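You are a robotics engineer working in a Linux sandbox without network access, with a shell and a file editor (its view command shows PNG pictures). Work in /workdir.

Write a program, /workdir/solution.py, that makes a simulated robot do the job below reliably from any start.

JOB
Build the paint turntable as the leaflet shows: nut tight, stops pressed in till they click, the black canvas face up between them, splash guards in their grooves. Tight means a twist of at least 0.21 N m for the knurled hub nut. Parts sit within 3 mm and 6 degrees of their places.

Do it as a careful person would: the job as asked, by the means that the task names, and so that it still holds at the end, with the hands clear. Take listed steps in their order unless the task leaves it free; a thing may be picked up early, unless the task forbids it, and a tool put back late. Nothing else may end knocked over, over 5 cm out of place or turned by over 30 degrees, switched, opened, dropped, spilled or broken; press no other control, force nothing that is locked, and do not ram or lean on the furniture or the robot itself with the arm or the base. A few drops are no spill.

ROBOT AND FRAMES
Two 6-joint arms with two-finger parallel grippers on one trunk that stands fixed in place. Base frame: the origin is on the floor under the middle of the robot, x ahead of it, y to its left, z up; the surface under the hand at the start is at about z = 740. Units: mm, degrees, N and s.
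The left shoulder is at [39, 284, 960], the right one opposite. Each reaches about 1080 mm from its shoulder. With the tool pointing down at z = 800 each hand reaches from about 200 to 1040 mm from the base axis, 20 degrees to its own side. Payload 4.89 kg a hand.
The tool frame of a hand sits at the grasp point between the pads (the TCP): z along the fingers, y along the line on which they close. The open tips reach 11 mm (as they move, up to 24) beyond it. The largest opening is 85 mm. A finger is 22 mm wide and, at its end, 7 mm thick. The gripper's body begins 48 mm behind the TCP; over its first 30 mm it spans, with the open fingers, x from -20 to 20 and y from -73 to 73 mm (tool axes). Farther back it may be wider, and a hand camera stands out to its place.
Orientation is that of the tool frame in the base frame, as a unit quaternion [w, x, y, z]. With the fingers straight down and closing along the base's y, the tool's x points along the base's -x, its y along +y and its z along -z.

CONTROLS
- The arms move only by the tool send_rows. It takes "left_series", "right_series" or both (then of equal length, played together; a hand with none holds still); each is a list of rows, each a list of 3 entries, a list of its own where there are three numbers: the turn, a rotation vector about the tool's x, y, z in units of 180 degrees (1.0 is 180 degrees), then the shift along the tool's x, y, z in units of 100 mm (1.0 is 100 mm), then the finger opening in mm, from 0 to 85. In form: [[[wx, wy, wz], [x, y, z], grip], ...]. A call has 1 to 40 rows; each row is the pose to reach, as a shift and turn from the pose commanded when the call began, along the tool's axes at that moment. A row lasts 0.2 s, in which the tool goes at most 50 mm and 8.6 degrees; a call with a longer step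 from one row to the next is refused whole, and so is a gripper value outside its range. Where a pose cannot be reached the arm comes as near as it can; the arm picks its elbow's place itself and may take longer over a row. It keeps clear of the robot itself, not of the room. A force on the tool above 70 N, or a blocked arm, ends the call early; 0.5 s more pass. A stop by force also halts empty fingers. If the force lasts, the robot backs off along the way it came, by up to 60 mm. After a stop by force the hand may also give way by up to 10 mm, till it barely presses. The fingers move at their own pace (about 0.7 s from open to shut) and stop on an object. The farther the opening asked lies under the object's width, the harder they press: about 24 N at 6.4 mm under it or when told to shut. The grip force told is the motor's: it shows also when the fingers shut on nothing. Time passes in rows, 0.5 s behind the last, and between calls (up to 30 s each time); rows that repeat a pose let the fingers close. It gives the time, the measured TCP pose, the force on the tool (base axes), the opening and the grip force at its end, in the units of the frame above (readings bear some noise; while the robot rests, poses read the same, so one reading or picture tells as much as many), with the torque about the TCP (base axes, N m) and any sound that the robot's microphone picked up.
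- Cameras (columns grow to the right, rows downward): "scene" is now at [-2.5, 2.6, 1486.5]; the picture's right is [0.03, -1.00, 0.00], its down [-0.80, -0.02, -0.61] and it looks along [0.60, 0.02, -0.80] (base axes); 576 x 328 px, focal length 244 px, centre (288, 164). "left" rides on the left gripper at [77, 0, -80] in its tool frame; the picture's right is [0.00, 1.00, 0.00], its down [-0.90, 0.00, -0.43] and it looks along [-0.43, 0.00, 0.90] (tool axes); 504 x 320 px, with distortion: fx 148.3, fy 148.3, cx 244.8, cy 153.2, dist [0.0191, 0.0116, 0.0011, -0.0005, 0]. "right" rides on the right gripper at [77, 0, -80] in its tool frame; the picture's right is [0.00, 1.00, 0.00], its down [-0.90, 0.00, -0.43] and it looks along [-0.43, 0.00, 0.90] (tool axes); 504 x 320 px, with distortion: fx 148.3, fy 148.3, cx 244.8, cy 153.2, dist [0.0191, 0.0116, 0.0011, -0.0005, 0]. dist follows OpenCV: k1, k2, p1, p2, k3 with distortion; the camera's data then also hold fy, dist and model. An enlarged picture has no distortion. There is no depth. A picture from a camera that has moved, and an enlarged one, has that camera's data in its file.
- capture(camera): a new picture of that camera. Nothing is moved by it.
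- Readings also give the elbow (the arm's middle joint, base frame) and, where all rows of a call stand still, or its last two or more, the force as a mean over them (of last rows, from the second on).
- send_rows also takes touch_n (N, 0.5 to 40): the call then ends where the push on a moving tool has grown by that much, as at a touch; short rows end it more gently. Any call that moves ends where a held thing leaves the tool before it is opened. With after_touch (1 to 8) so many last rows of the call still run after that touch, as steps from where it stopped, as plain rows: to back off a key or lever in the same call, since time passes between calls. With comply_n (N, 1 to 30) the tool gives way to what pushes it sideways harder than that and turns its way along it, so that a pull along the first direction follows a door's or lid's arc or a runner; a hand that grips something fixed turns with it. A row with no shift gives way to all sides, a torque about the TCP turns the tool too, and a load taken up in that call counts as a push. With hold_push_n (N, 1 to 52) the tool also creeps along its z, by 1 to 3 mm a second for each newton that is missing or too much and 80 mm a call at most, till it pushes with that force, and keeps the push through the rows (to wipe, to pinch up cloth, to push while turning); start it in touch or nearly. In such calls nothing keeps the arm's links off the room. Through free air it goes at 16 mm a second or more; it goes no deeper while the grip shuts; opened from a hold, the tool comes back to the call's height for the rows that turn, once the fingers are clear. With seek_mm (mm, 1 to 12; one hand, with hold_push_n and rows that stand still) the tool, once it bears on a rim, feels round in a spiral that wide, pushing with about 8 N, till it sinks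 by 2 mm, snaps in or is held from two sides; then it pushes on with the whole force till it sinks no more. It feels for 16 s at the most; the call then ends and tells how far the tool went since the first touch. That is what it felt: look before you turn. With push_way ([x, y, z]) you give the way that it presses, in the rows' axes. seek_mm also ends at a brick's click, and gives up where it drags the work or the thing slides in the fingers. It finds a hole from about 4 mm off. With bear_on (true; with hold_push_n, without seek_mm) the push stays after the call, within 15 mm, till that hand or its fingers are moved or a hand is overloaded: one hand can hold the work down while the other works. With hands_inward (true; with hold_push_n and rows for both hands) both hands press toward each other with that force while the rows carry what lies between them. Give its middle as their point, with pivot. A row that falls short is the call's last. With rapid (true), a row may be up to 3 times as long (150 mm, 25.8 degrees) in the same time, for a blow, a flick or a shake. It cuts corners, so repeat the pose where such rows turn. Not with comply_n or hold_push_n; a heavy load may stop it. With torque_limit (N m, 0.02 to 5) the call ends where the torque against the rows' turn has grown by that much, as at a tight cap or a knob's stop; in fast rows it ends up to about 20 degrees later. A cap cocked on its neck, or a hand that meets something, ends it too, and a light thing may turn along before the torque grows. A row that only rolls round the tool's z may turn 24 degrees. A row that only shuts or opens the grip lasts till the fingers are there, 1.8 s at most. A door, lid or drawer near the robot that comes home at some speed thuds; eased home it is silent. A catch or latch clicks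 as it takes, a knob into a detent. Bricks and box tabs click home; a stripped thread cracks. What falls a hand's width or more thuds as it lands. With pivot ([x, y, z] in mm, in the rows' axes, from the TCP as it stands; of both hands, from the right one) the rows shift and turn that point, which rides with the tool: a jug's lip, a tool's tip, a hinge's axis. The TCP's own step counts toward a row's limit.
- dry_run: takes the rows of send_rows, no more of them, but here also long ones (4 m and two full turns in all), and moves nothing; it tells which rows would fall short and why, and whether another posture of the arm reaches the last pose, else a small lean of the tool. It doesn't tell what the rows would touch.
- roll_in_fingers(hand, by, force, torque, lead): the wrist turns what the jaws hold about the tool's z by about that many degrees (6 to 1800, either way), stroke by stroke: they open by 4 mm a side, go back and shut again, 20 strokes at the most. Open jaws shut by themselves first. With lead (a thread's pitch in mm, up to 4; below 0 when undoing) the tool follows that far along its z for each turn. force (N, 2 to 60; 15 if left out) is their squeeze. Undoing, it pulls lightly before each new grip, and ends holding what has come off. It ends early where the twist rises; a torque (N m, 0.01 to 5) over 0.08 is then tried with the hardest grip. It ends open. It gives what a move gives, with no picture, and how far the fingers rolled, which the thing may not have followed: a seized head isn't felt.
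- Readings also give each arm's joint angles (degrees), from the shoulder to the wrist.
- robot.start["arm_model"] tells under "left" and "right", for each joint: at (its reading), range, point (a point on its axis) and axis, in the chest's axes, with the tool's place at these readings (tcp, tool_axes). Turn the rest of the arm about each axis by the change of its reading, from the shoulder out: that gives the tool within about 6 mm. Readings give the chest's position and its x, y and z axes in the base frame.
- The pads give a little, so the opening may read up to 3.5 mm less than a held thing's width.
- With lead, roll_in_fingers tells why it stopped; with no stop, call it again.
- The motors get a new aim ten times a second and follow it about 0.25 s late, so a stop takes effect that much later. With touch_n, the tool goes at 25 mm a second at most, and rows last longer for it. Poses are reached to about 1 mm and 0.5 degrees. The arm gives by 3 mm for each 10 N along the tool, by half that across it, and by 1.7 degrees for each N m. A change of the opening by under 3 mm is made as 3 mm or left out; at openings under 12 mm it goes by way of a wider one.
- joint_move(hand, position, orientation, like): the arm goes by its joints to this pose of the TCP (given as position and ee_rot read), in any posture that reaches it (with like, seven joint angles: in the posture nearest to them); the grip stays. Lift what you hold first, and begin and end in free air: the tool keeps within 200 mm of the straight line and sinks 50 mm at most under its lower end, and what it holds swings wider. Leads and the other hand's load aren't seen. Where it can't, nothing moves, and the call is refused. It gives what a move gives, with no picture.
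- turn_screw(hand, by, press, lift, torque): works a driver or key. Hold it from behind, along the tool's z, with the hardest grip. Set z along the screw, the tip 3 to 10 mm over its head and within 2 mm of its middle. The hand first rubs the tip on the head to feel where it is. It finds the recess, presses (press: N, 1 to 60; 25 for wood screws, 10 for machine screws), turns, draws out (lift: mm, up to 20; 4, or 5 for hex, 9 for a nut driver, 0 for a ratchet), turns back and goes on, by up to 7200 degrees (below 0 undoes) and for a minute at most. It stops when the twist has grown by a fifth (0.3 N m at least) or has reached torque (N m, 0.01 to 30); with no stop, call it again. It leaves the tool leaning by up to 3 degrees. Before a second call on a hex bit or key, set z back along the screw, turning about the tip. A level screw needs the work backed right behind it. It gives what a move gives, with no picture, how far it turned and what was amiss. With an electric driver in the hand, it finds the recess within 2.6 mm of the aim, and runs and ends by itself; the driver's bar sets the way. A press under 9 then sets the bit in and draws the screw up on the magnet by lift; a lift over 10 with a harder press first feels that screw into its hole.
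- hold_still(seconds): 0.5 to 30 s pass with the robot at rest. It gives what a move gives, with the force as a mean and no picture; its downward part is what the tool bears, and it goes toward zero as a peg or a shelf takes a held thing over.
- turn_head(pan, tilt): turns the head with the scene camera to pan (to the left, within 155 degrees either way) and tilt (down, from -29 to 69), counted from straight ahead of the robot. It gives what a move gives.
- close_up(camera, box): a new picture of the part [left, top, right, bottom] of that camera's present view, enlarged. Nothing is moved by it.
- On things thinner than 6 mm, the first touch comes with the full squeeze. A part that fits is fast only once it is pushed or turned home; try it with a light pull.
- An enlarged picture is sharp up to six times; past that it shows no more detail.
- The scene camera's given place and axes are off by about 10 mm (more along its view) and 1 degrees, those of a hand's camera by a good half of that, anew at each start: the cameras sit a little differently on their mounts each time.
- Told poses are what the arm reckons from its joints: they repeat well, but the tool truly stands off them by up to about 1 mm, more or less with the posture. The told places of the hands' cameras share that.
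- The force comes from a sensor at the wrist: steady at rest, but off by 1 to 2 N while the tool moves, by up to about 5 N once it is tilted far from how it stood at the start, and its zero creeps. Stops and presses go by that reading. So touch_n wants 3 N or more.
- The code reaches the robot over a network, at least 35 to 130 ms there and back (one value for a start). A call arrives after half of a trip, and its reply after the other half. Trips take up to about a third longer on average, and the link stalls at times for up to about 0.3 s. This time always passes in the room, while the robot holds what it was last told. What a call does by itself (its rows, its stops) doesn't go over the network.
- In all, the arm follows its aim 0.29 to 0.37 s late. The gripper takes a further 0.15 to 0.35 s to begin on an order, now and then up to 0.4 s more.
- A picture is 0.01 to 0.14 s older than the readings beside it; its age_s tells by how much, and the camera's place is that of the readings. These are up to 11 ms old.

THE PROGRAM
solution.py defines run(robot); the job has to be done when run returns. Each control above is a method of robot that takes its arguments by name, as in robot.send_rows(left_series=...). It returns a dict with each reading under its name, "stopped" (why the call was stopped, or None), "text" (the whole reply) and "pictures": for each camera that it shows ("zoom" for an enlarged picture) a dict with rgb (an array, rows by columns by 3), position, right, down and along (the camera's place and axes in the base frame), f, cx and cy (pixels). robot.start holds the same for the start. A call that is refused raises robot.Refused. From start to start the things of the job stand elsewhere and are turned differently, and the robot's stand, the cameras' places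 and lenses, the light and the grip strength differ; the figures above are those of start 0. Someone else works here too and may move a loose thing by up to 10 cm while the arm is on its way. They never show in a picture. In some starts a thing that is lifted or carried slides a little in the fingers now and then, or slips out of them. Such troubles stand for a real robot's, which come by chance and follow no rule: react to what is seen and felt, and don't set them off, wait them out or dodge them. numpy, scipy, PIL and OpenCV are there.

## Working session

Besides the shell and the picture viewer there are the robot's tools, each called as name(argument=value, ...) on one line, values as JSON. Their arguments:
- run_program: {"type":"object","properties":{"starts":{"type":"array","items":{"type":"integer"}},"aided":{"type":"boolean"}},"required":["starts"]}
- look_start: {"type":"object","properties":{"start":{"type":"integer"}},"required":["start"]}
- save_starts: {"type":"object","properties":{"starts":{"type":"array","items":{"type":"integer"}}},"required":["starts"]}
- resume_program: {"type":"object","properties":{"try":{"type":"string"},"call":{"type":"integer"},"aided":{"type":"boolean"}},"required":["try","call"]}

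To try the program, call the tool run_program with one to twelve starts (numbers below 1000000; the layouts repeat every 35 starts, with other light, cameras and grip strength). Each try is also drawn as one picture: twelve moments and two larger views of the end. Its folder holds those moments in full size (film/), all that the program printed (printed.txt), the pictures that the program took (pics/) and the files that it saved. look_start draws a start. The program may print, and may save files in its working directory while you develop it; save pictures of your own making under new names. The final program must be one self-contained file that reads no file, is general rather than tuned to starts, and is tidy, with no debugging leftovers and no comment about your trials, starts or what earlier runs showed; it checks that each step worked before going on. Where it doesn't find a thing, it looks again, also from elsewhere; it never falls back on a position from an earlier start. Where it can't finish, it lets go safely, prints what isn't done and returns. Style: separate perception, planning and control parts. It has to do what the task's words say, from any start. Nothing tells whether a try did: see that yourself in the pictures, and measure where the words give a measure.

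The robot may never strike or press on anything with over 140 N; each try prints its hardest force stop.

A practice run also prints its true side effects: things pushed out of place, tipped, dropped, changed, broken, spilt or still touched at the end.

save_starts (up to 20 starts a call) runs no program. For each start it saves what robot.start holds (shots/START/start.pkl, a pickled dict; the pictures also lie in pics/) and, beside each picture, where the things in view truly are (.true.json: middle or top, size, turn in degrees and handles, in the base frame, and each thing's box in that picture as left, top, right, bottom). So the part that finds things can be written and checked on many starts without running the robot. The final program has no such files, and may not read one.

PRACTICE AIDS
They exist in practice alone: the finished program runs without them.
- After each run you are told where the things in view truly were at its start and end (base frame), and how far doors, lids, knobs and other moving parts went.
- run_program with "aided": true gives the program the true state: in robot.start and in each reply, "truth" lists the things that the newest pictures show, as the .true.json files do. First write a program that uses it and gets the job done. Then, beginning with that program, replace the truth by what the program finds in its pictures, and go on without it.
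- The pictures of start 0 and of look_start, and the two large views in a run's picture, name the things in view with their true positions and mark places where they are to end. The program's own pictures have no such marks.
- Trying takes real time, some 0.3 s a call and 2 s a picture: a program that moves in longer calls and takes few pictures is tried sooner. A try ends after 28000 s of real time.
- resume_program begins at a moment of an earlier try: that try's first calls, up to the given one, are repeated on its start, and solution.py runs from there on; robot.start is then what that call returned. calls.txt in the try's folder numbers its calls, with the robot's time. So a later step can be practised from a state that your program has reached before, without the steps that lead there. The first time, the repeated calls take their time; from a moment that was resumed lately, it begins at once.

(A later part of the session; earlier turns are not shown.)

```bash
cd /workdir && cat src/f_plan.py
```

```text
# ======================================================================================
# Planning: the bench as it is known, free paths, grasps and viewpoints
# ======================================================================================

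PARKED = {"left": tool_down((340, 580, 1100)), "right": tool_down((340, -510, 1150))}
OTHER = {"left": "right", "right": "left"}
HAND_CAMERA = Pose((77, 0, -80), rot(-25.35 * EY) @ rot(90 * EZ))
SIDE_COST = {"left": 0.0, "right": 0.5}
LINK_MARGIN, ARM_MARGIN, TRAVEL_MARGIN = 12.0, 10.0, 14.0
ON_SIDE = 60.0  # a thing tilted more than this has to be tipped up before it can be mounted


class Setback(Exception):
    """A step went wrong in a way that is worth another try."""


class NoWay(Setback):
    """An arm cannot get to a pose."""


class Bench:
    """The things found so far, the holders they came in, and the spots of the bare table where some of them lay."""

    def __init__(self):
        self.things, self.holders, self.spots = [], [], []
        self.base = self.leaflet = None

    def all(self, shape):
        return [t for t in self.things if t.shape is shape]

    def solids(self, without=()):
        things = [t for t in (self.base, self.leaflet, *self.things) if t and t not in without]
        return [s for t in things for s in t.solids()] + self.holders

    def obstacles(self, without=()):
        """The solids, the table, and the ground behind the leaflet, which no camera surveys."""
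        behind = [slab(216, 156, -150, 6).placed(LEAFLET.solids[0].pose), block((-215, -600, 0), (215, -150, 275)),
                  block((-320, -600, 0), (320, -230, 275))]
        table = block((150, -1500, TABLE_Z - 100), (2000, 1500, TABLE_Z))
        return [table, *(s.placed(self.leaflet.pose) for s in behind), *self.solids(without)]

    def move(self, thing, pose):
        """Puts a thing at a pose, with all that is mounted on it."""
        change = pose @ thing.pose.inv()
        for rider in (t for t in self.things if t.rides_on(thing)):
            rider.pose = (change @ rider.pose).levelled()
        thing.pose = pose

    def gap_under(self, thing, pose):
        """How far a thing at this pose would be from the nearest thing that could bear it."""
        return Solids(self.obstacles([thing])).distances(pose(thing.shape.edges[:, :3])).min()

    def settled(self, thing, pose):
        """A measured pose laid flat on the top that it nearly lies on, or else just kept out of the table."""
        solids = self.obstacles([thing])
        tops = [s.pose.p[2] + s.half[2] for s, gap in zip(solids, Solids(solids).distances(pose.p[None])) if gap < 3]
        floor = min(tops, key=lambda top: abs(top - pose.p[2]), default=math.inf)
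        if abs(floor - pose.p[2]) < 3 and pose.tilt < max(ASKEW, 90 / thing.shape.radius):
            return pose.levelled().at_height(floor)
        return pose.raised(max(0.0, TABLE_Z - pose(thing.shape.edges[:, :3])[:, 2].min()))

    def add_holders(self):
        """Adds what the parts stand in or on, and the corner past the leaflet where the paint is kept."""
        for shape, beyond, half_width, top in ((WASHER, 22, 17, 6), (STOP, 30, 17, 14), (GUARD, 20, 68, 28)):
            places = np.array([t.pose.p for t in self.all(shape)])
            first, last = max(itertools.product(places, places), key=lambda pair: np.linalg.norm(pair[0] - pair[1]))
            row = upright(*(first + last)[:2] / 2, TABLE_Z, bearing_of(last - first))
            self.holders.append(slab(np.linalg.norm(last - first) / 2 + beyond, half_width, 0, top).placed(row))
        self.spots = [t.pose.p for t in self.things if t.pose.p[2] < TABLE_Z + 1]
        self.holders += [drum(7, -18, 0).placed(t.pose) for t in self.all(WASHER)]
        canvas = self.all(CANVAS)[0].pose
        self.holders += [slab(x, y, -40, 0).placed(canvas) for x, y in ((72, 33), (33, 72))]
        corner = upright(canvas.p[0], self.leaflet.pose.p[1], TABLE_Z)
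        self.holders += [block((x, -500, 0), (500, y, 195)).placed(corner) for x, y in ((10, -95), (80, -55))]


def arm_balls(side, q, opening):
    return np.vstack([link_balls(side, q), placed_balls(gripper_balls(opening), tool_pose(side, q))])


def load_balls(shape, pose_in_tool):
    points = np.vstack([thinned(shape.edges, 90)[:, :3], shape.edges[shape.edges[:, 2].argmin(), :3]])
    points = np.vstack([points, *(s.pose(-s.half[2] * EZ) for s in shape.solids)])
    return np.c_[pose_in_tool(points), np.zeros(len(points))]


def hand_balls(opening, shape=None, pose_in_tool=None):
    """Balls in the tool frame that cover the gripper and what it holds."""
    return np.vstack([gripper_balls(opening), *([load_balls(shape, pose_in_tool)] if shape else [])])


class Space:
    """The room that one arm has between solids and the balls of the other arm."""

    def __init__(self, side, solids, other_arm):
        self.side, self.solid_list, self.solids, self.other_arm = side, solids, Solids(solids), other_arm

    def gaps(self, q, body):
        """How far the arm with this hand keeps from each solid, and from the other arm."""
        links = link_balls(self.side, q) + vec(0, 0, 0, LINK_MARGIN)
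        balls = np.vstack([links, placed_balls(body, tool_pose(self.side, q))])
        apart = cdist(balls[:, :3], self.other_arm[:, :3]) - balls[:, 3:] - self.other_arm[:, 3]
        return np.r_[(self.solids.distances(balls[:, :3]) - balls[:, 3]).min(axis=1), apart.min() - ARM_MARGIN]

    def joints(self, tool):
        q = solve_joints(self.side, tool)
        return q if joints_allowed(q) else None

    def cost(self, tool, body, least_gap=-0.4):
        """How cramped a tool pose is; infinite if it is out of reach or touches something."""
        q = self.joints(tool)
        if q is None:
            return math.inf
        gaps = self.gaps(q, body)
        if gaps.min() < least_gap:
            return math.inf
        room = np.r_[q - JOINT_LOW, JOINT_HIGH - q]
        return np.exp(-gaps / 7).sum() + 0.7 * np.exp(-room / 9).sum() + 0.1 * (q[5] / 90) ** 2

    def line_cost(self, tools, body, least_gap=-0.4):
        """The mean cost along straight moves through some tool poses."""
        costs = [self.cost(tools[0], body, least_gap)]
        for a, b in zip(tools, tools[1:]):
            count = max(1, math.ceil(a.gap(b)[0] / 22))
            for k in range(count):
                if costs[-1] < math.inf:
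                    costs.append(self.cost(a.toward(b, (k + 1) / count), body, least_gap))
            if costs[-1] == math.inf or np.abs(self.joints(a) - self.joints(b)).max() > 60:
                return math.inf
        return np.mean(costs)

    def bears(self, shape, pose):
        """Tells whether there is something under all of a thing's foot."""
        return self.solids.distances(pose(shape.edges[shape.edges[:, 2] < 0.5, :3])).min(axis=0).max() < 1.0

    def lets_pass(self, shape, poses, graze=0.3):
        """Tells whether a thing gets through some poses without closing in on a solid by more than a graze."""
        steps = [a.toward(b, t) for a, b in zip(poses, poses[1:]) for t in np.linspace(0, 1, 2 + int(a.gap(b)[0] / 8))]
        gaps = (self.solids.distances(pose(shape.edges[::2, :3])).min(axis=1) for pose in steps)
        least = np.minimum(next(gaps) - graze, 4.0)
        return all(np.all(gap >= least) for gap in gaps)

    def raised(self, tool, z):
        """Joint angles with the tool as it is turned but at a height, drawn toward the shoulder as reach requires."""
        inward = unit(flat(SHOULDER * MIRROR[self.side] - tool.p))
        options = (self.joints(tool.at_height(max(z, tool.p[2])).shifted(10 * k * inward)) for k in range(25))
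        return next((q for q in options if q is not None), None)

    def route(self, start, goal, body, upside=None):
        """Joint angles to pass on the way to a tool pose; upside is the tool's direction that has to stay up."""
        end, here = self.joints(goal), tool_pose(self.side, start)
        if end is None:
            raise NoWay(f"the {self.side} arm does not reach {goal.p.round()}")
        ends = np.minimum(self.gaps(start, body), self.gaps(end, body))
        least_up = None if upside is None else min(here.R[2] @ upside, goal.R[2] @ upside) - 0.15

        def free(a, b, margin):
            count = 2 + int(np.abs((b - a) * vec(1, 1, 0.7, 0.4, 0.4, 0.2)).sum() / 1.2)
            for t in sorted(np.linspace(0, 1, count), key=lambda t: (t * 7.3) % 1):
                q = a + t * (b - a)
                if np.any(self.gaps(q, body) < np.minimum(margin, ends - 1.0)):
                    return False
                if upside is not None and tool_pose(self.side, q).R[2] @ upside < least_up:
                    return False
            return True

        heights = [z for z in range(int(min(here.p[2], goal.p[2])) + 30, 1300, 35)]
        lifts = [[self.raised(here, z), self.raised(goal, z)] for z in heights]
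        detours = [[a, self.joints(here.toward(goal, 0.5).shifted(vec(dx, dy, 0)).at_height(z)), b]
                   for (a, b), z in zip(lifts[2::2], heights[2::2]) for dx in (0, -150) for dy in (150, -150, 0)]
        for margin in (TRAVEL_MARGIN, TRAVEL_MARGIN / 3):
            for vias in ([], *lifts, *detours):
                stations = [start, *vias, end]
                if all(q is not None for q in vias) and all(free(a, b, margin) for a, b in zip(stations, stations[1:])):
                    return stations[1:]
        raise NoWay(f"no free path for the {self.side} arm to {goal.p.round()}")

    def seen_share(self, tool, points, opening, carried=()):
        """The share of the points that the hand's camera would see from a tool pose."""
        camera = tool @ HAND_CAMERA
        q = camera.inv()(points)
        inside = (np.abs(q[:, 0]) < 1.4 * q[:, 2]) & (np.abs(q[:, 1]) < 0.9 * q[:, 2])
        own = [s.placed(tool) for s in (*gripper_blockers(opening), *carried)]
        return (inside & unhidden(camera.p, points, [*own, *self.solid_list])).mean()

    def viewpoint(self, tools, points, body, opening, carried=()):
        """Of some tool poses, the earlier ones preferred, a free one that shows the points well."""
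        best, best_score = None, -math.inf
        for rank, tool in enumerate(tools):
            score = self.seen_share(tool, points, opening, carried) - 0.3 * rank / len(tools)
            if score > best_score:
                score -= 0.05 * self.cost(tool, body, 8.0)
                if score > best_score:
                    best, best_score = tool, score
        if best is None:
            raise NoWay(f"no free viewpoint for the {self.side} hand")
        return best


def poses_around(tool):
    """Poses near a tool pose and turned like it, the nearest first."""
    shifts = [vec(x, y, z) for x in range(-30, 151, 30) for y in (0, 40, -40, 75, -75) for z in (0, 35, 70)]
    ahead = upright(0, 0, 0, bearing_of(-tool.R[:, 0])).R
    return [tool.shifted(ahead @ s) for s in sorted(shifts, key=np.linalg.norm)]


def poses_facing(point, distance, yaw=0.0, lean=0.0):
    """Tool poses whose camera looks at a point from about this distance, turn and lean, the closest to these first."""
    options = itertools.product(range(-180, 180, 30), (0, 12, 24, 36), (0, 40, 90))
    poses = []
    for turn, more_lean, farther in sorted(options, key=lambda o: abs(o[0]) / 60 + o[1] / 12 + o[2] / 50):
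        tool = tool_down((0, 0, 0), yaw + turn, lean + more_lean)
        camera = point - (distance + farther) * (tool.R @ unit(vec(-0.14, 0, 1)))
        poses.append(tool.shifted(camera - tool(HAND_CAMERA.p)))
    return poses


def poses_before_face(middle, normal, present):
    """Tool poses whose camera looks down on an upright face from either side, those by the present one first."""
    pairs = zip(*(poses_facing(middle, 270, bearing_of(way), 36) for way in (normal, -normal)))
    tools = [tool for pair in pairs for tool in pair
             if 0.45 < abs(unit(middle - tool(HAND_CAMERA.p)) @ normal) < 0.88]
    return sorted(tools, key=lambda tool: tool.gap(present)[0] > 25)


class Grasp:
    """A way to hold a thing: the tool's pose in the thing's frame as it closes and once it has lifted.

    The hand comes from back, opened to wide. A pinch is taken with the fingertips on the floor.
    """

    def __init__(self, tool, width, wide, back, cost=0.0, lifted=None, is_pinch=False):
        self.tool, self.width, self.wide, self.back, self.cost = tool, width, wide, back, cost
        self.lifted, self.is_pinch = lifted or tool, is_pinch
        self.shut, self.release = width - 8.0 if width > 20 else 0.0, min(wide, width + 11)


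def drop_height(shape, place, tool, width):
    """How far over its place a thing is let go, so that the fingertips of this tool pose keep off what bears it."""
    tips = tool([(*c, tip_reach(width)) for c in rectangle(11, width / 2 + 7)])
    foot = place.p[2] if place.tilt < ASKEW else place(shape.edges[:, :3])[:, 2].min()
    return 0.0 if shape is CANVAS else max(0.0, foot + 1 - tips[:, 2].min())


def tips_at(point, tool, width):
    """The tool so shifted that its fingertips, shut on this width, end at a point."""
    return Pose(point - tool.R[:, 2] * tip_reach(width), tool.R)


def touching(point, tool):
    """The tool so shifted that the lowest part of its shut fingertips lies at a point."""
    corners = np.array([(*c, tip_reach(0)) for c in rectangle(10.5, 6.5)]) @ tool.R.T
    return Pose(point - np.average(corners, axis=0, weights=np.exp(corners[:, 2].min() - corners[:, 2])), tool.R)


def round_grasps(width, tips, leans, rise):
    """Across a round thing, the fingertips this high over its foot."""
    grasps = []
    for yaw, lean, gap in itertools.product(range(0, 360, 15), leans, (13, 7)):
        corner = 11 * abs(math.sin(math.radians(lean)))
        height = tips + corner if tips > 0 else tips
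        grasps.append(Grasp(tips_at(height * EZ, tool_down(EZ, yaw, lean), width), width, width + gap, rise * EZ,
                            abs(lean) / 25 + (13 - gap) / 10))
    return grasps


def slanting_grasps(shape, width, reaches):
    """Across a round thing from any direction; reaches are where the fingertips end, aside of its middle and past it."""
    grasps = []
    for yaw, lean in itertools.product(range(0, 360, 15), range(-135, 136, 15)):
        tool = tool_down(EZ, yaw, lean)
        grasps += [Grasp(tips_at(shape.middle + tool.R @ vec(aside, 0, past), tool, width), width, width + gap,
                         -45 * tool.R[:, 2], 0.3 + abs(lean) / 40 + (13 - gap) / 10 + abs(aside) / 30 + (4 - past) / 4)
                   for aside, past in reaches for gap in (13, 7)]
    return grasps


def pinches(width):
    """Across a thin disc that lies flat. Square fingertips ride up over its rim, so they lean and meet it by a corner."""
    grasps = []
    for yaw, lean, ahead in itertools.product(range(0, 360, 15), (15, -15, 28, -28), (9, 12, 7)):
        tips = math.copysign(ahead, lean) * heading(yaw) + (0.2 + 11 * math.sin(math.radians(abs(lean)))) * EZ
        grasps.append(Grasp(tips_at(tips, tool_down(EZ, yaw, lean), width), width, width + 8, 35 * EZ,
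                            abs(lean) / 60 + abs(ahead - 9) / 6, is_pinch=True))
    return grasps


def bar_grasps():
    grasps = []
    for yaw, offset, lean, roll in itertools.product((0, 180), (50, 65, 80, -50), (0, 10, 20, 30, 40), (0, 12, -12)):
        tool = tool_down(EZ, yaw, lean).turned(roll * EX)
        tips = (2 + 11 * math.sin(math.radians(lean)) + abs(roll) / 3) * EZ - offset * heading(yaw)
        cost = lean / 50 + abs(roll) / 8 + abs(offset - 50) / 200
        grasps += [Grasp(tips_at(tips, tool, 24), 24, wide, -45 * tool.R[:, 2], cost + (38 - wide) / 10)
                   for wide in (38, 32)]
    return grasps


def guard_grasps():
    return [Grasp(tips_at(71 * EZ - 17 * heading(yaw), tool_down(EZ, yaw, lean), 5), 5, 22, 50 * EZ, abs(lean) / 15)
            for yaw in (0, 180) for lean in (0, 12, -12)]


def canvas_grasps():
    """From the side near a corner, where the canvas overhangs its block.

    The lower pad meets its rim first and scoops it up, so that it swings level with the pads as it lifts.
    """
    def on_lower_pad(rim, tool, opening):
        return tool.shifted(rim - tool((0, -np.sign(tool.R[2, 1]) * opening / 2, tip_reach(opening) - 26)))

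    grasps = []
    for edge, corner, skew, pitch, side in itertools.product(QUARTERS, (50, -50), range(-40, 41, 10),
                                                             (4, 8, 12, 16, 20), (1, -1)):
        rim, yaw = upright(0, 0, 0, edge)((-75, corner - skew / 3, 0)), edge + skew
        grasps.append(Grasp(on_lower_pad(rim, tool_level(EZ, yaw, pitch, side), 40), 18, 52, -52 * heading(yaw),
                            abs(skew) / 80 + pitch / 30, on_lower_pad(rim, tool_level(EZ, yaw, 0, side), 18)))
    return grasps


GRASPS = {WASHER: round_grasps(34, -5, (0, 8, 16), 45), BEARING: round_grasps(40, 2, (0, 15, -15), 45),
          HUB: round_grasps(56, 6, (0, 15, -15, 30), 68), NUT: round_grasps(32, 2, (0, 15, -15), 45),
          STOP: round_grasps(26, 1.5, (0,), 45), ORANGE_BAR: bar_grasps(), GREEN_BAR: bar_grasps(),
          GUARD: guard_grasps(), CANVAS: canvas_grasps()}
PINCHES, OFF_MIDDLE = pinches(34), [(0, 4), (6, 3), (-6, 3)]
AWKWARD_GRASPS = {WASHER: slanting_grasps(WASHER, 34, [(x, z) for x in (0, 6, -6) for z in (4, 2.5)]) + PINCHES,
                  BEARING: slanting_grasps(BEARING, 40, OFF_MIDDLE), HUB: slanting_grasps(HUB, 56, [(0, 7)]),
                  NUT: slanting_grasps(NUT, 32, OFF_MIDDLE), STOP: slanting_grasps(STOP, 26, OFF_MIDDLE)}
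LIFT_FREE = {GUARD: 22.0, STOP: 11.0, WASHER: 4.0}
# where a fingertip is set on a thing to draw it along, and how far it may be drawn
DRAGS = {**{bar: ([(x, 0, BAR_HEIGHT) for x in (92, -92)], (70, 110, 150)) for bar in BARS},
         **{disc: (disc.core[::2], (25, 50, 80)) for disc in DISCS}}


class Seat:
    """Where a thing belongs on its parent.

    The poses are equally good and in the parent's frame; entry is how far above them the thing comes free;
    marks are points of the parent that the carrying hand's camera has to see to tell where the seat is,
    and turn is by how much that view may correct the parent's turn. A thing that stops less than slack short is in.
    A snug seat has no lead-in, so the way into it is found by feel, and the thing may rub in it.
    """

    def __init__(self, parent, poses, entry, marks=None, turn=0.0, slack=3.0, is_snug=False):
        self.parent, self.poses, self.entry = parent, poses, entry
        self.marks, self.turn, self.slack, self.is_snug = marks, turn, slack, is_snug

    def places(self):
        return [self.parent.pose @ p for p in self.poses]

    def nearest(self, pose):
        return min(self.places(), key=lambda p: sum(p.gap(pose)))


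def turns_at(x, z, yaws=range(0, 360, 15)):
    return [upright(x, 0, z, yaw) for yaw in yaws]


def table_seat(bench, thing, tilts):
    """Free places on the table for a thing that lies askew, tipped up to some tilts."""
    shape, pose, solids = thing.shape, thing.pose, Solids(bench.solids([thing]))
    spots = [spot for spot in bench.spots if np.linalg.norm(flat(spot - pose.p)) > 30 or pose.tilt not in tilts]
    spots = [spot for spot in spots if solids.distances(spot[None] + 5 * EZ).min() > shape.radius + 12]
    hinge = unit(np.cross(EZ, pose.R[:, 2]))
    poses = [shape.laid(rot(yaw * EZ) @ rot((tilt - pose.tilt) * hinge) @ pose.R, spot)
             for spot in spots for tilt in tilts for yaw in range(0, 360, 30)]
    return Seat(Thing(shape, Pose()), poses, 6.0, slack=6.0)


def next_seats(bench, thing, seat):
    """Where to take a thing next, the best first: to its seat, to where it is tipped up, or only to more room."""
    tilt = thing.pose.tilt
    if tilt < ON_SIDE:
        yield seat
    if tilt > (ON_SIDE if thing.shape is STOP else ASKEW):
        yield table_seat(bench, thing, [46] if thing.shape is STOP else [t for t in (0, 22, 44) if t < tilt - 2])
    if tilt > ASKEW:
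        yield table_seat(bench, thing, [tilt])


def way_out(space, thing, grasp):
    """Tool poses that lift a grasped thing free: straight up, or else sideways first. None if there are none."""
    tool, hold = thing.pose @ grasp.tool, grasp.tool.inv()
    rise = {GUARD: 112.0, HUB: 35.0}.get(thing.shape, 45.0)
    first = tool.raised(LIFT_FREE.get(thing.shape, 4.0) + 3)
    slides = [d * heading(yaw) for d in (15, 40, 70, 110) for yaw in range(0, 360, 30)]
    for slide in (0 * EX, *slides):
        path = [first, first.shifted(slide), tool.shifted(slide).raised(rise)]
        if (space.lets_pass(thing.shape, [pose @ hold for pose in path])
                and space.line_cost(path, gripper_balls(grasp.width), 0.9) < math.inf):
            return path
    return None


def best_place(space, shape, grasp, places, entry):
    """The cost of the least cramped of some places for a thing in this grasp, and that place."""
    shut, options = gripper_balls(grasp.width), [(math.inf, 0)]
    tools = [place @ grasp.lifted for place in places]
    drops = [drop_height(shape, place, tool, grasp.width) for place, tool in zip(places, tools)]
    rough = [space.cost(tool.raised(drop), shut) if drop < entry + 3 else math.inf for tool, drop in zip(tools, drops)]
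    for k in (k for k in np.argsort(rough)[:3] if rough[k] < math.inf):
        tool = tools[k].raised(drops[k])
        options.append((space.line_cost([tool, tools[k].raised(entry + 12)], shut)
                        + 0.5 * space.line_cost([tool, tool.shifted(places[k].R @ grasp.back)],
                                                gripper_balls(grasp.release)), k))
    cost, k = min(options)
    return cost, places[k]


Plan = collections.namedtuple("Plan", "cost side grasp place")


def grasp_plans(spaces, thing, seat, grasps):
    """Ways to move a thing to its seat with one of the grasps, the best first."""
    options, plans = [], []
    grasps = [g for g in grasps if seat.poses and (thing.pose.R[2] @ g.tool.R[:, 2] < -0.6 or thing.shape is CANVAS)]
    for space, grasp in itertools.product(spaces, grasps):
        cost = space.cost(thing.pose @ grasp.tool, gripper_balls(grasp.wide))
        if cost < math.inf and (thing.shape is not WASHER
                                or space.cost(thing.pose @ grasp.tool, gripper_balls(grasp.width)) < math.inf):
            options.append((cost + SIDE_COST[space.side] + grasp.cost, space, grasp))
    for cost, space, grasp in sorted(options, key=lambda option: option[0]):
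        if sum(plan.side == space.side for plan in plans) >= 8:
            continue
        tool = thing.pose @ grasp.tool
        hover = tool.shifted(thing.pose.R @ grasp.back)
        cost += 0.5 * space.line_cost([tool, hover], gripper_balls(grasp.wide))
        if cost < math.inf:
            place_cost, place = best_place(space, thing.shape, grasp, seat.places(), seat.entry)
            if place_cost < math.inf and way_out(space, thing, grasp):
                cost += 1.5 * (1 - space.seen_share(hover, thing.pose(thing.shape.core), grasp.wide))
                plans.append(Plan(cost + place_cost, space.side, grasp, place))
    return sorted(plans, key=lambda plan: plan.cost)


def drag_plans(spaces, thing):
    """Ways (side, tool, way) to draw a level thing by a fingertip to where it is easily grasped, the best first."""
    def hardship(moved):
        return min(space.cost(moved @ g.tool, gripper_balls(g.wide)) + g.cost for space in spaces for g in grasps)

    shape, pose, shut = thing.shape, thing.pose, gripper_balls(0)
    if pose.tilt > ASKEW or shape not in DRAGS:
        return []
    (spots, lengths), plans = DRAGS[shape], []
    grasps = [g for g in (PINCHES if shape is WASHER else GRASPS[shape])[::2] if g.cost < 1]
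    ways = [length * heading(yaw) for length in lengths for yaw in range(0, 360, 30)]
    ways = [(2 * min(hardship(pose.shifted(way)), 9) + np.linalg.norm(way) / lengths[-1], way) for way in ways
            if spaces[0].bears(shape, pose.shifted(way)) and spaces[0].lets_pass(shape, [pose, pose.shifted(way)], 1.5)]
    for space, spot in itertools.product(spaces, pose(spots)):
        tools = [touching(spot, tool_down(EZ, yaw).turned(lean * heading(axis)))
                 for yaw in range(-120, 121, 60) for axis in range(0, 360, 10) for lean in (10, 20, 30, 38, 45)]
        tools = cheapest(tools, lambda tool: space.cost(tool, shut) + 1 + tool.R[2, 2])[:6]
        plans += [(cost + space.line_cost([tool, tool.shifted(way), tool.shifted(way).raised(35)], shut)
                   + space.cost(tool, shut), space.side, tool, way) for cost, way in ways for tool in tools]
    return [plan[1:] for plan in cheapest(plans, lambda plan: plan[0])]


def cheapest(options, cost):
    """The options that are possible at all, the cheapest first."""
    costs = [cost(option) for option in options]
    return [options[k] for k in np.argsort(costs) if costs[k] < math.inf]


def bar_ends(bars):
    """Frames at the middle of the cross whose x runs out along each half of each bar."""
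    return [bar.pose @ upright(0, 0, 0, yaw) for bar in bars for yaw in (0, 180)]


def straddle(end, radius, lean, opening):
    """The tool with a finger on either side of a bar's end, its camera outward."""
    return end @ tips_at(vec(radius, 0, 4 + lean / 30), tool_down(EZ, 180, lean), opening)


def pressing_poses(spaces, knobs):
    """The cost and, for each side, the tool pose that lays shut fingertips on one of two knobs."""
    best_cost, best_tools, shut = math.inf, None, gripper_balls(0)
    for order in (knobs, knobs[::-1]):
        options = []
        for space, knob, other in zip(spaces, order, order[::-1]):
            tools = [(tips_at(knob, tool_down(EZ, yaw).turned(lean * np.cross(EZ, unit(knob - other))), 0), lean)
                     for yaw in range(-180, 180, 20) for lean in (0, 8, 16)]
            costs = [(space.line_cost([tool.raised(6), tool.raised(40)], shut) + lean / 10, tool) for tool, lean in tools]
            options.append([(cost, tool, arm_balls(space.side, space.joints(tool), 0)) for cost, tool in costs
                            if cost < math.inf and space.joints(tool) is not None])
        for a, b in itertools.product(*options):
            if a[0] + b[0] < best_cost:
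                apart = (cdist(a[2][:, :3], b[2][:, :3]) - a[2][:, 3:] - b[2][:, 3]).min()
                cost = a[0] + b[0] + 8 * math.exp(-(apart - 35) / 12)
                if apart > 35 and cost < best_cost:
                    best_cost, best_tools = cost, {spaces[0].side: a[1], spaces[1].side: b[1]}
    return best_cost, best_tools
```

```bash
cd /workdir && cat src/g_control.py
```

```text
# ======================================================================================
# Control: the hands
# ======================================================================================

GIVE = 0.3  # how far an arm yields along its tool for each newton
LIGHT_TOUCH, RUBBING_PUSH, RUBS = 1.5, 4.0, (2.0, 3.0, 3.5)


class Slipped(Setback):
    """The held thing has left the fingers."""


class Link:
    """The robot's calls and its latest readings."""

    def __init__(self, robot):
        self.robot, self.readings = robot, dict(robot.start)

    def call(self, name, **arguments):
        try:
            reply = getattr(self.robot, name)(**arguments)
        except self.robot.Refused as refusal:
            raise Setback(f"{name} was refused: {refusal}") from refusal
        self.readings.update(reply)
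        return reply

    def enlarge(self, camera, lens, place, points, margin):
        """A picture from a camera at a place, enlarged to show some points with a margin in mm round them."""
        q = place.inv()(points)
        depth, size = np.maximum(q[:, 2:], 30), vec(*lens["rgb"].shape[1::-1])
        pixels = vec(lens["cx"], lens["cy"]) + lens["f"] * q[:, :2] / depth
        pad = 1.25 * margin * lens["f"] / depth
        low, high = np.clip((pixels - pad).min(axis=0), 0, size), np.clip((pixels + pad).max(axis=0), 0, size)
        half = size / 2 * np.clip(((high - low) / size).max(), 1 / 6, 0.9)
        middle = np.clip((low + high) / 2, half + 0.01, size - half - 0.01)
        return self.call("close_up", camera=camera, box=[*map(float, middle - half), *map(float, middle + half)])[
            "pictures"]["zoom"]


def paced(path, step, turn):
    """Poses along path(t) for t up to 1, eased in and out, at most step and turn apart."""
    fine = np.linspace(0, 1, 25)
    poses = [path(t) for t in fine]
    length = np.cumsum([0, *(1e-6 + (a.gap(b) / vec(step, turn)).max() for a, b in zip(poses, poses[1:]))])
    u = np.linspace(0, 1, 1 + math.ceil(1.5 * length[-1]))[1:]
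    return [path(t) for t in np.interp((3 - 2 * u) * u * u * length[-1], length, fine)]


class Hand:
    """One arm with its gripper and camera. load is the thing it holds, hold that thing's pose in the tool frame."""

    def __init__(self, link, side):
        self.link, self.side, self.lens = link, side, link.readings["pictures"][side]
        self.grip, self.mount, self.brightness = 85.0, Pose(), None
        self.load = self.hold = self.empty_below = None

    def reading(self, name):
        return self.link.readings[f"{self.side}_{name}"]

    @property
    def pose(self):
        w, x, y, z = self.reading("ee_rot")
        return Pose(self.reading("position"), Rotation.from_quat([x, y, z, w]).as_matrix())

    @property
    def joints(self):
        read = np.delete(self.reading("joint angles"), 2)
        solved = solve_joints(self.side, self.pose, near_roll=read[5])
        return solved if solved is not None and np.abs(solved - read).max() < 8 else read

    @property
    def width(self):
        return float(np.clip(self.reading("gripper_width"), 0, 85))

    def balls(self):
        """Balls in the tool frame that cover the gripper, as it is and as it is told to be, and its load."""
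        if self.load:
            return hand_balls(round(self.width), self.load.shape, self.hold)
        return np.vstack([gripper_balls(opening) for opening in {round(self.width), round(self.grip)}])

    def rows(self, poses):
        here = self.pose.inv()
        return [[(rotvec_of(d.R) / 180).tolist(), (d.p / 100).tolist(), float(self.grip)]
                for d in (here @ pose for pose in poses)]

    def play(self, poses, **options):
        """Moves through the poses, a row each. Tells whether a touch that was asked for ended the move."""
        while poses:
            here = self.pose
            count = next((k for k, pose in enumerate(poses[:40]) if here.gap(pose)[1] > 165), 40)
            if np.any(here.gap(poses[0]) > vec(49, 8.4)):
                poses, count = paced(lambda t: here.toward(poses[0], t), 20, 4) + poses[1:], 1
            reply = self.link.call("send_rows", **{f"{self.side}_series": self.rows(poses[:count])}, **options)
            stopped = reply["stopped"] or ""
            if self.load:
                self.load.pose = self.pose @ self.hold
            if self.load and ("left the tool" in stopped or self.width < self.empty_below):
                self.load = None
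                raise Slipped(f"what the {self.side} hand held slipped out")
            if "as much as was asked" in stopped:
                return True
            if stopped and "left the tool" not in stopped:
                raise Setback(stopped)
            poses = poses[len(poses[:count]) - bool(stopped):]
        return False

    def legs(self, poses, step, turn):
        ends = [self.pose, *poses]
        return [p for a, b in zip(ends, poses) for p in paced(functools.partial(a.toward, b), step, turn)]

    def go(self, *poses, step=30.0, turn=6.0):
        """Moves in straight lines."""
        self.play(self.legs(poses, step, turn))

    def sweep(self, stations, step, turn):
        """Moves by way of some joint angles."""
        poses = []
        for a, b in zip([self.joints, *stations], stations):
            poses += paced(lambda t: tool_pose(self.side, a + t * (b - a)), step, turn)
        self.play(poses)

    def settle(self, pose, within_mm=0.55, within_degrees=0.35):
        """Moves to a pose nearby and corrects what the arm fell short of it."""
        for _ in range(3):
            if np.all(self.pose.gap(pose) < vec(within_mm, within_degrees)):
                return
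            self.go(pose)
        if np.any(self.pose.gap(pose) > vec(3, 2)):
            raise NoWay(f"the {self.side} hand does not get to {pose.p.round()}")

    def feel(self, pose, force, step=4.0):
        """Moves toward a pose till something pushes back; gives the way that was left, 0 without a touch."""
        here = self.pose
        count = 1 + int(max(here.gap(pose) / vec(step, 4.0)))
        touched = self.play([here.toward(pose, (k + 1) / count) for k in range(count)], touch_n=force)
        return max(0.0, (pose.p - self.pose.p) @ unit(pose.p - here.p)) if touched else 0.0

    def thread_down(self, tool, heights, enough, force):
        """Sinks through some heights over a tool pose, going on from wherever a lead-in pushes the hand.

        Tells whether it got down to the height that is enough.
        """
        floor, height = tool.p[2], math.inf
        for _ in range(10):
            touched = self.play([tool.at_height(floor + h) for h in heights if h < height - 0.5], touch_n=force)
            tool, last, height = self.pose, height, self.pose.p[2] - floor
            if not touched or height < enough or height > last - 0.6:
                break
        return height < enough

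    def force_at_rest(self):
        self.link.call("hold_still", seconds=0.5)
        return np.array(self.reading("force"))

    def dip(self, depth, axes):
        """Dips the held thing into a snug seat, rubbing it about on the rim till it drops in; tells whether it did.

        Rubbing may also ease the push by turning the thing in the fingers, so it is then tried a little deeper.
        """
        def push_after(poses):
            self.play(poses)
            return self.force_at_rest() - free

        free = self.force_at_rest()
        push = push_after(self.legs([self.pose.raised(-depth)], 2.0, 4.0))
        if push[2] < LIGHT_TOUCH:
            return True
        figure = [axes @ vec(0.7 * math.sin(t), math.sin(4 * t), 0) for t in np.linspace(0, 2 * math.pi, 33)]
        for reach in RUBS:
            eased = self.pose.raised(GIVE * max(0.0, push[2] - RUBBING_PUSH))
            push = push_after([*(eased.shifted(reach * way) for way in figure), self.pose])
            if push[2] < LIGHT_TOUCH:
                deeper = self.pose.shifted(GIVE * flat(push)).raised(-depth)
                return push_after(self.legs([deeper], 2.0, 4.0))[2] < 1.6 * LIGHT_TOUCH
        return False

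    def jaws(self, opening):
        self.grip = opening
        self.play([self.pose])

    def seize(self, thing, grasp):
        """Shuts the fingers on a thing; tells whether they hold it."""
        self.jaws(grasp.shut)
        short = (thing.pose @ grasp.tool).inv()(self.pose.p) * vec(1, 0, 1)
        if abs(self.width - grasp.width) < (grasp.width - grasp.shut) / 2 and self.reading("grasp_force") > 5:
            self.load, self.hold = thing, grasp.lifted.inv().shifted(-short)
            self.empty_below, thing.parent = (grasp.width + grasp.shut) / 2, None
        return bool(self.load)

    def let_go(self, opening):
        self.load = None
        self.jaws(opening)

    def screw(self, travel, pitch, twist):
        """Turns what lies between the fingers down its thread; tells whether the twist was reached near its end."""
        turned, expected = 0.0, 360 * travel / pitch
        for _ in range(12):
            reply = self.link.call("roll_in_fingers", hand=self.side, by=float(np.clip(expected + 240 - turned, 360, 1800)),
                                   force=15, torque=twist, lead=pitch)
            self.grip, turned = self.width, turned + reply["fingers rolled"]
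            if "torque asked" in (reply["stopped"] or "") and turned > expected - 480:
                return True
            if turned > expected + 1080:
                break
        return False

    def blockers(self):
        return [s.placed(self.pose) for s in gripper_blockers(self.width)]

    def look(self, points, margin):
        picture = self.link.enlarge(self.side, self.lens, self.pose @ HAND_CAMERA @ self.mount, points, margin)
        return View(picture, self.mount, self.blockers(), self.brightness)


class Rig:
    """Both hands, moving among the things on the bench."""

    def __init__(self, robot):
        self.link, self.bench = Link(robot), Bench()
        self.hands = {side: Hand(self.link, side) for side in OTHER}

    def other(self, hand):
        return self.hands[OTHER[hand.side]]

    def space(self, hand, without=(), other_at=None):
        """The room of a hand, with the other one where it is or, if given, at another pose."""
        other = self.other(hand)
        q = other.joints if other_at is None else solve_joints(other.side, other_at)
        return Space(hand.side, self.bench.obstacles([hand.load, *without]), arm_balls(other.side, q, round(other.width)))

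    def space_alone(self, hand, without=()):
        return self.space(hand, without, PARKED[OTHER[hand.side]])

    def travel(self, hand, goal):
        if np.all(hand.pose.gap(goal) < vec(2, 1)):
            return
        upside = hand.hold.R[:, 2] if hand.load else None
        stations = self.space(hand).route(hand.joints, goal, hand.balls(), upside)
        hand.sweep(stations, *((28, 4) if hand.load and hand.load.shape is CANVAS else (44, 7.8)))
        hand.settle(goal, 2.5, 1.2)

    def park(self, hand):
        self.travel(hand, PARKED[hand.side])

    def give_room(self, hand):
        """Parks the other hand."""
        self.park(self.other(hand))

    def move_to_see(self, hand, tools, points, without=()):
        """Moves to the best of some tool poses for a view of the points, of those to which there is a free path."""
        carried = [s.placed(hand.hold) for s in hand.load.shape.solids] if hand.load else []
        space = self.space(hand)
        space.solid_list = self.bench.solids([hand.load, *without]) + self.other(hand).blockers()
        for _ in range(6):
            tool = space.viewpoint(tools, points, hand.balls(), hand.width if hand.load else hand.grip, carried)
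            try:
                return self.travel(hand, tool)
            except NoWay:
                tools = [other for other in tools if np.any(other.gap(tool) > vec(60, 35))]
        raise NoWay(f"no free path to a viewpoint for the {hand.side} hand")

    def play_both(self, poses):
        """Moves both hands together through their poses."""
        reply = self.link.call("send_rows", **{f"{side}_series": self.hands[side].rows(poses[side]) for side in poses})
        if reply["stopped"]:
            raise Setback(reply["stopped"])
        return reply

    def press_both(self, tools, push):
        """From above, lowers both hands past their tool poses till each pushes so hard; counts the clicks heard."""
        def move(depths):
            return self.play_both({side: [tool.raised(-d) for d in depths] for side, tool in tools.items()})

        move([-15, -8, -4, -4, -4])
        zero = {side: hand.reading("force")[2] for side, hand in self.hands.items()}
        clicks = move([*np.arange(-3, 6.1, 1.0), 6, 6])["text"].count("snap")
        for _ in range(3):
            lacking = {side: push - hand.reading("force")[2] + zero[side] for side, hand in self.hands.items()}
            if max(lacking.values()) < 3:
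                break
            deeper = {side: [hand.pose.raised(-GIVE * lacking[side] * t) for t in (0.3, 0.6, 1, 1, 1)]
                      for side, hand in self.hands.items()}
            clicks += self.play_both(deeper)["text"].count("snap")
        move([-4, -10, -20, -35, -35])
        return clicks
```

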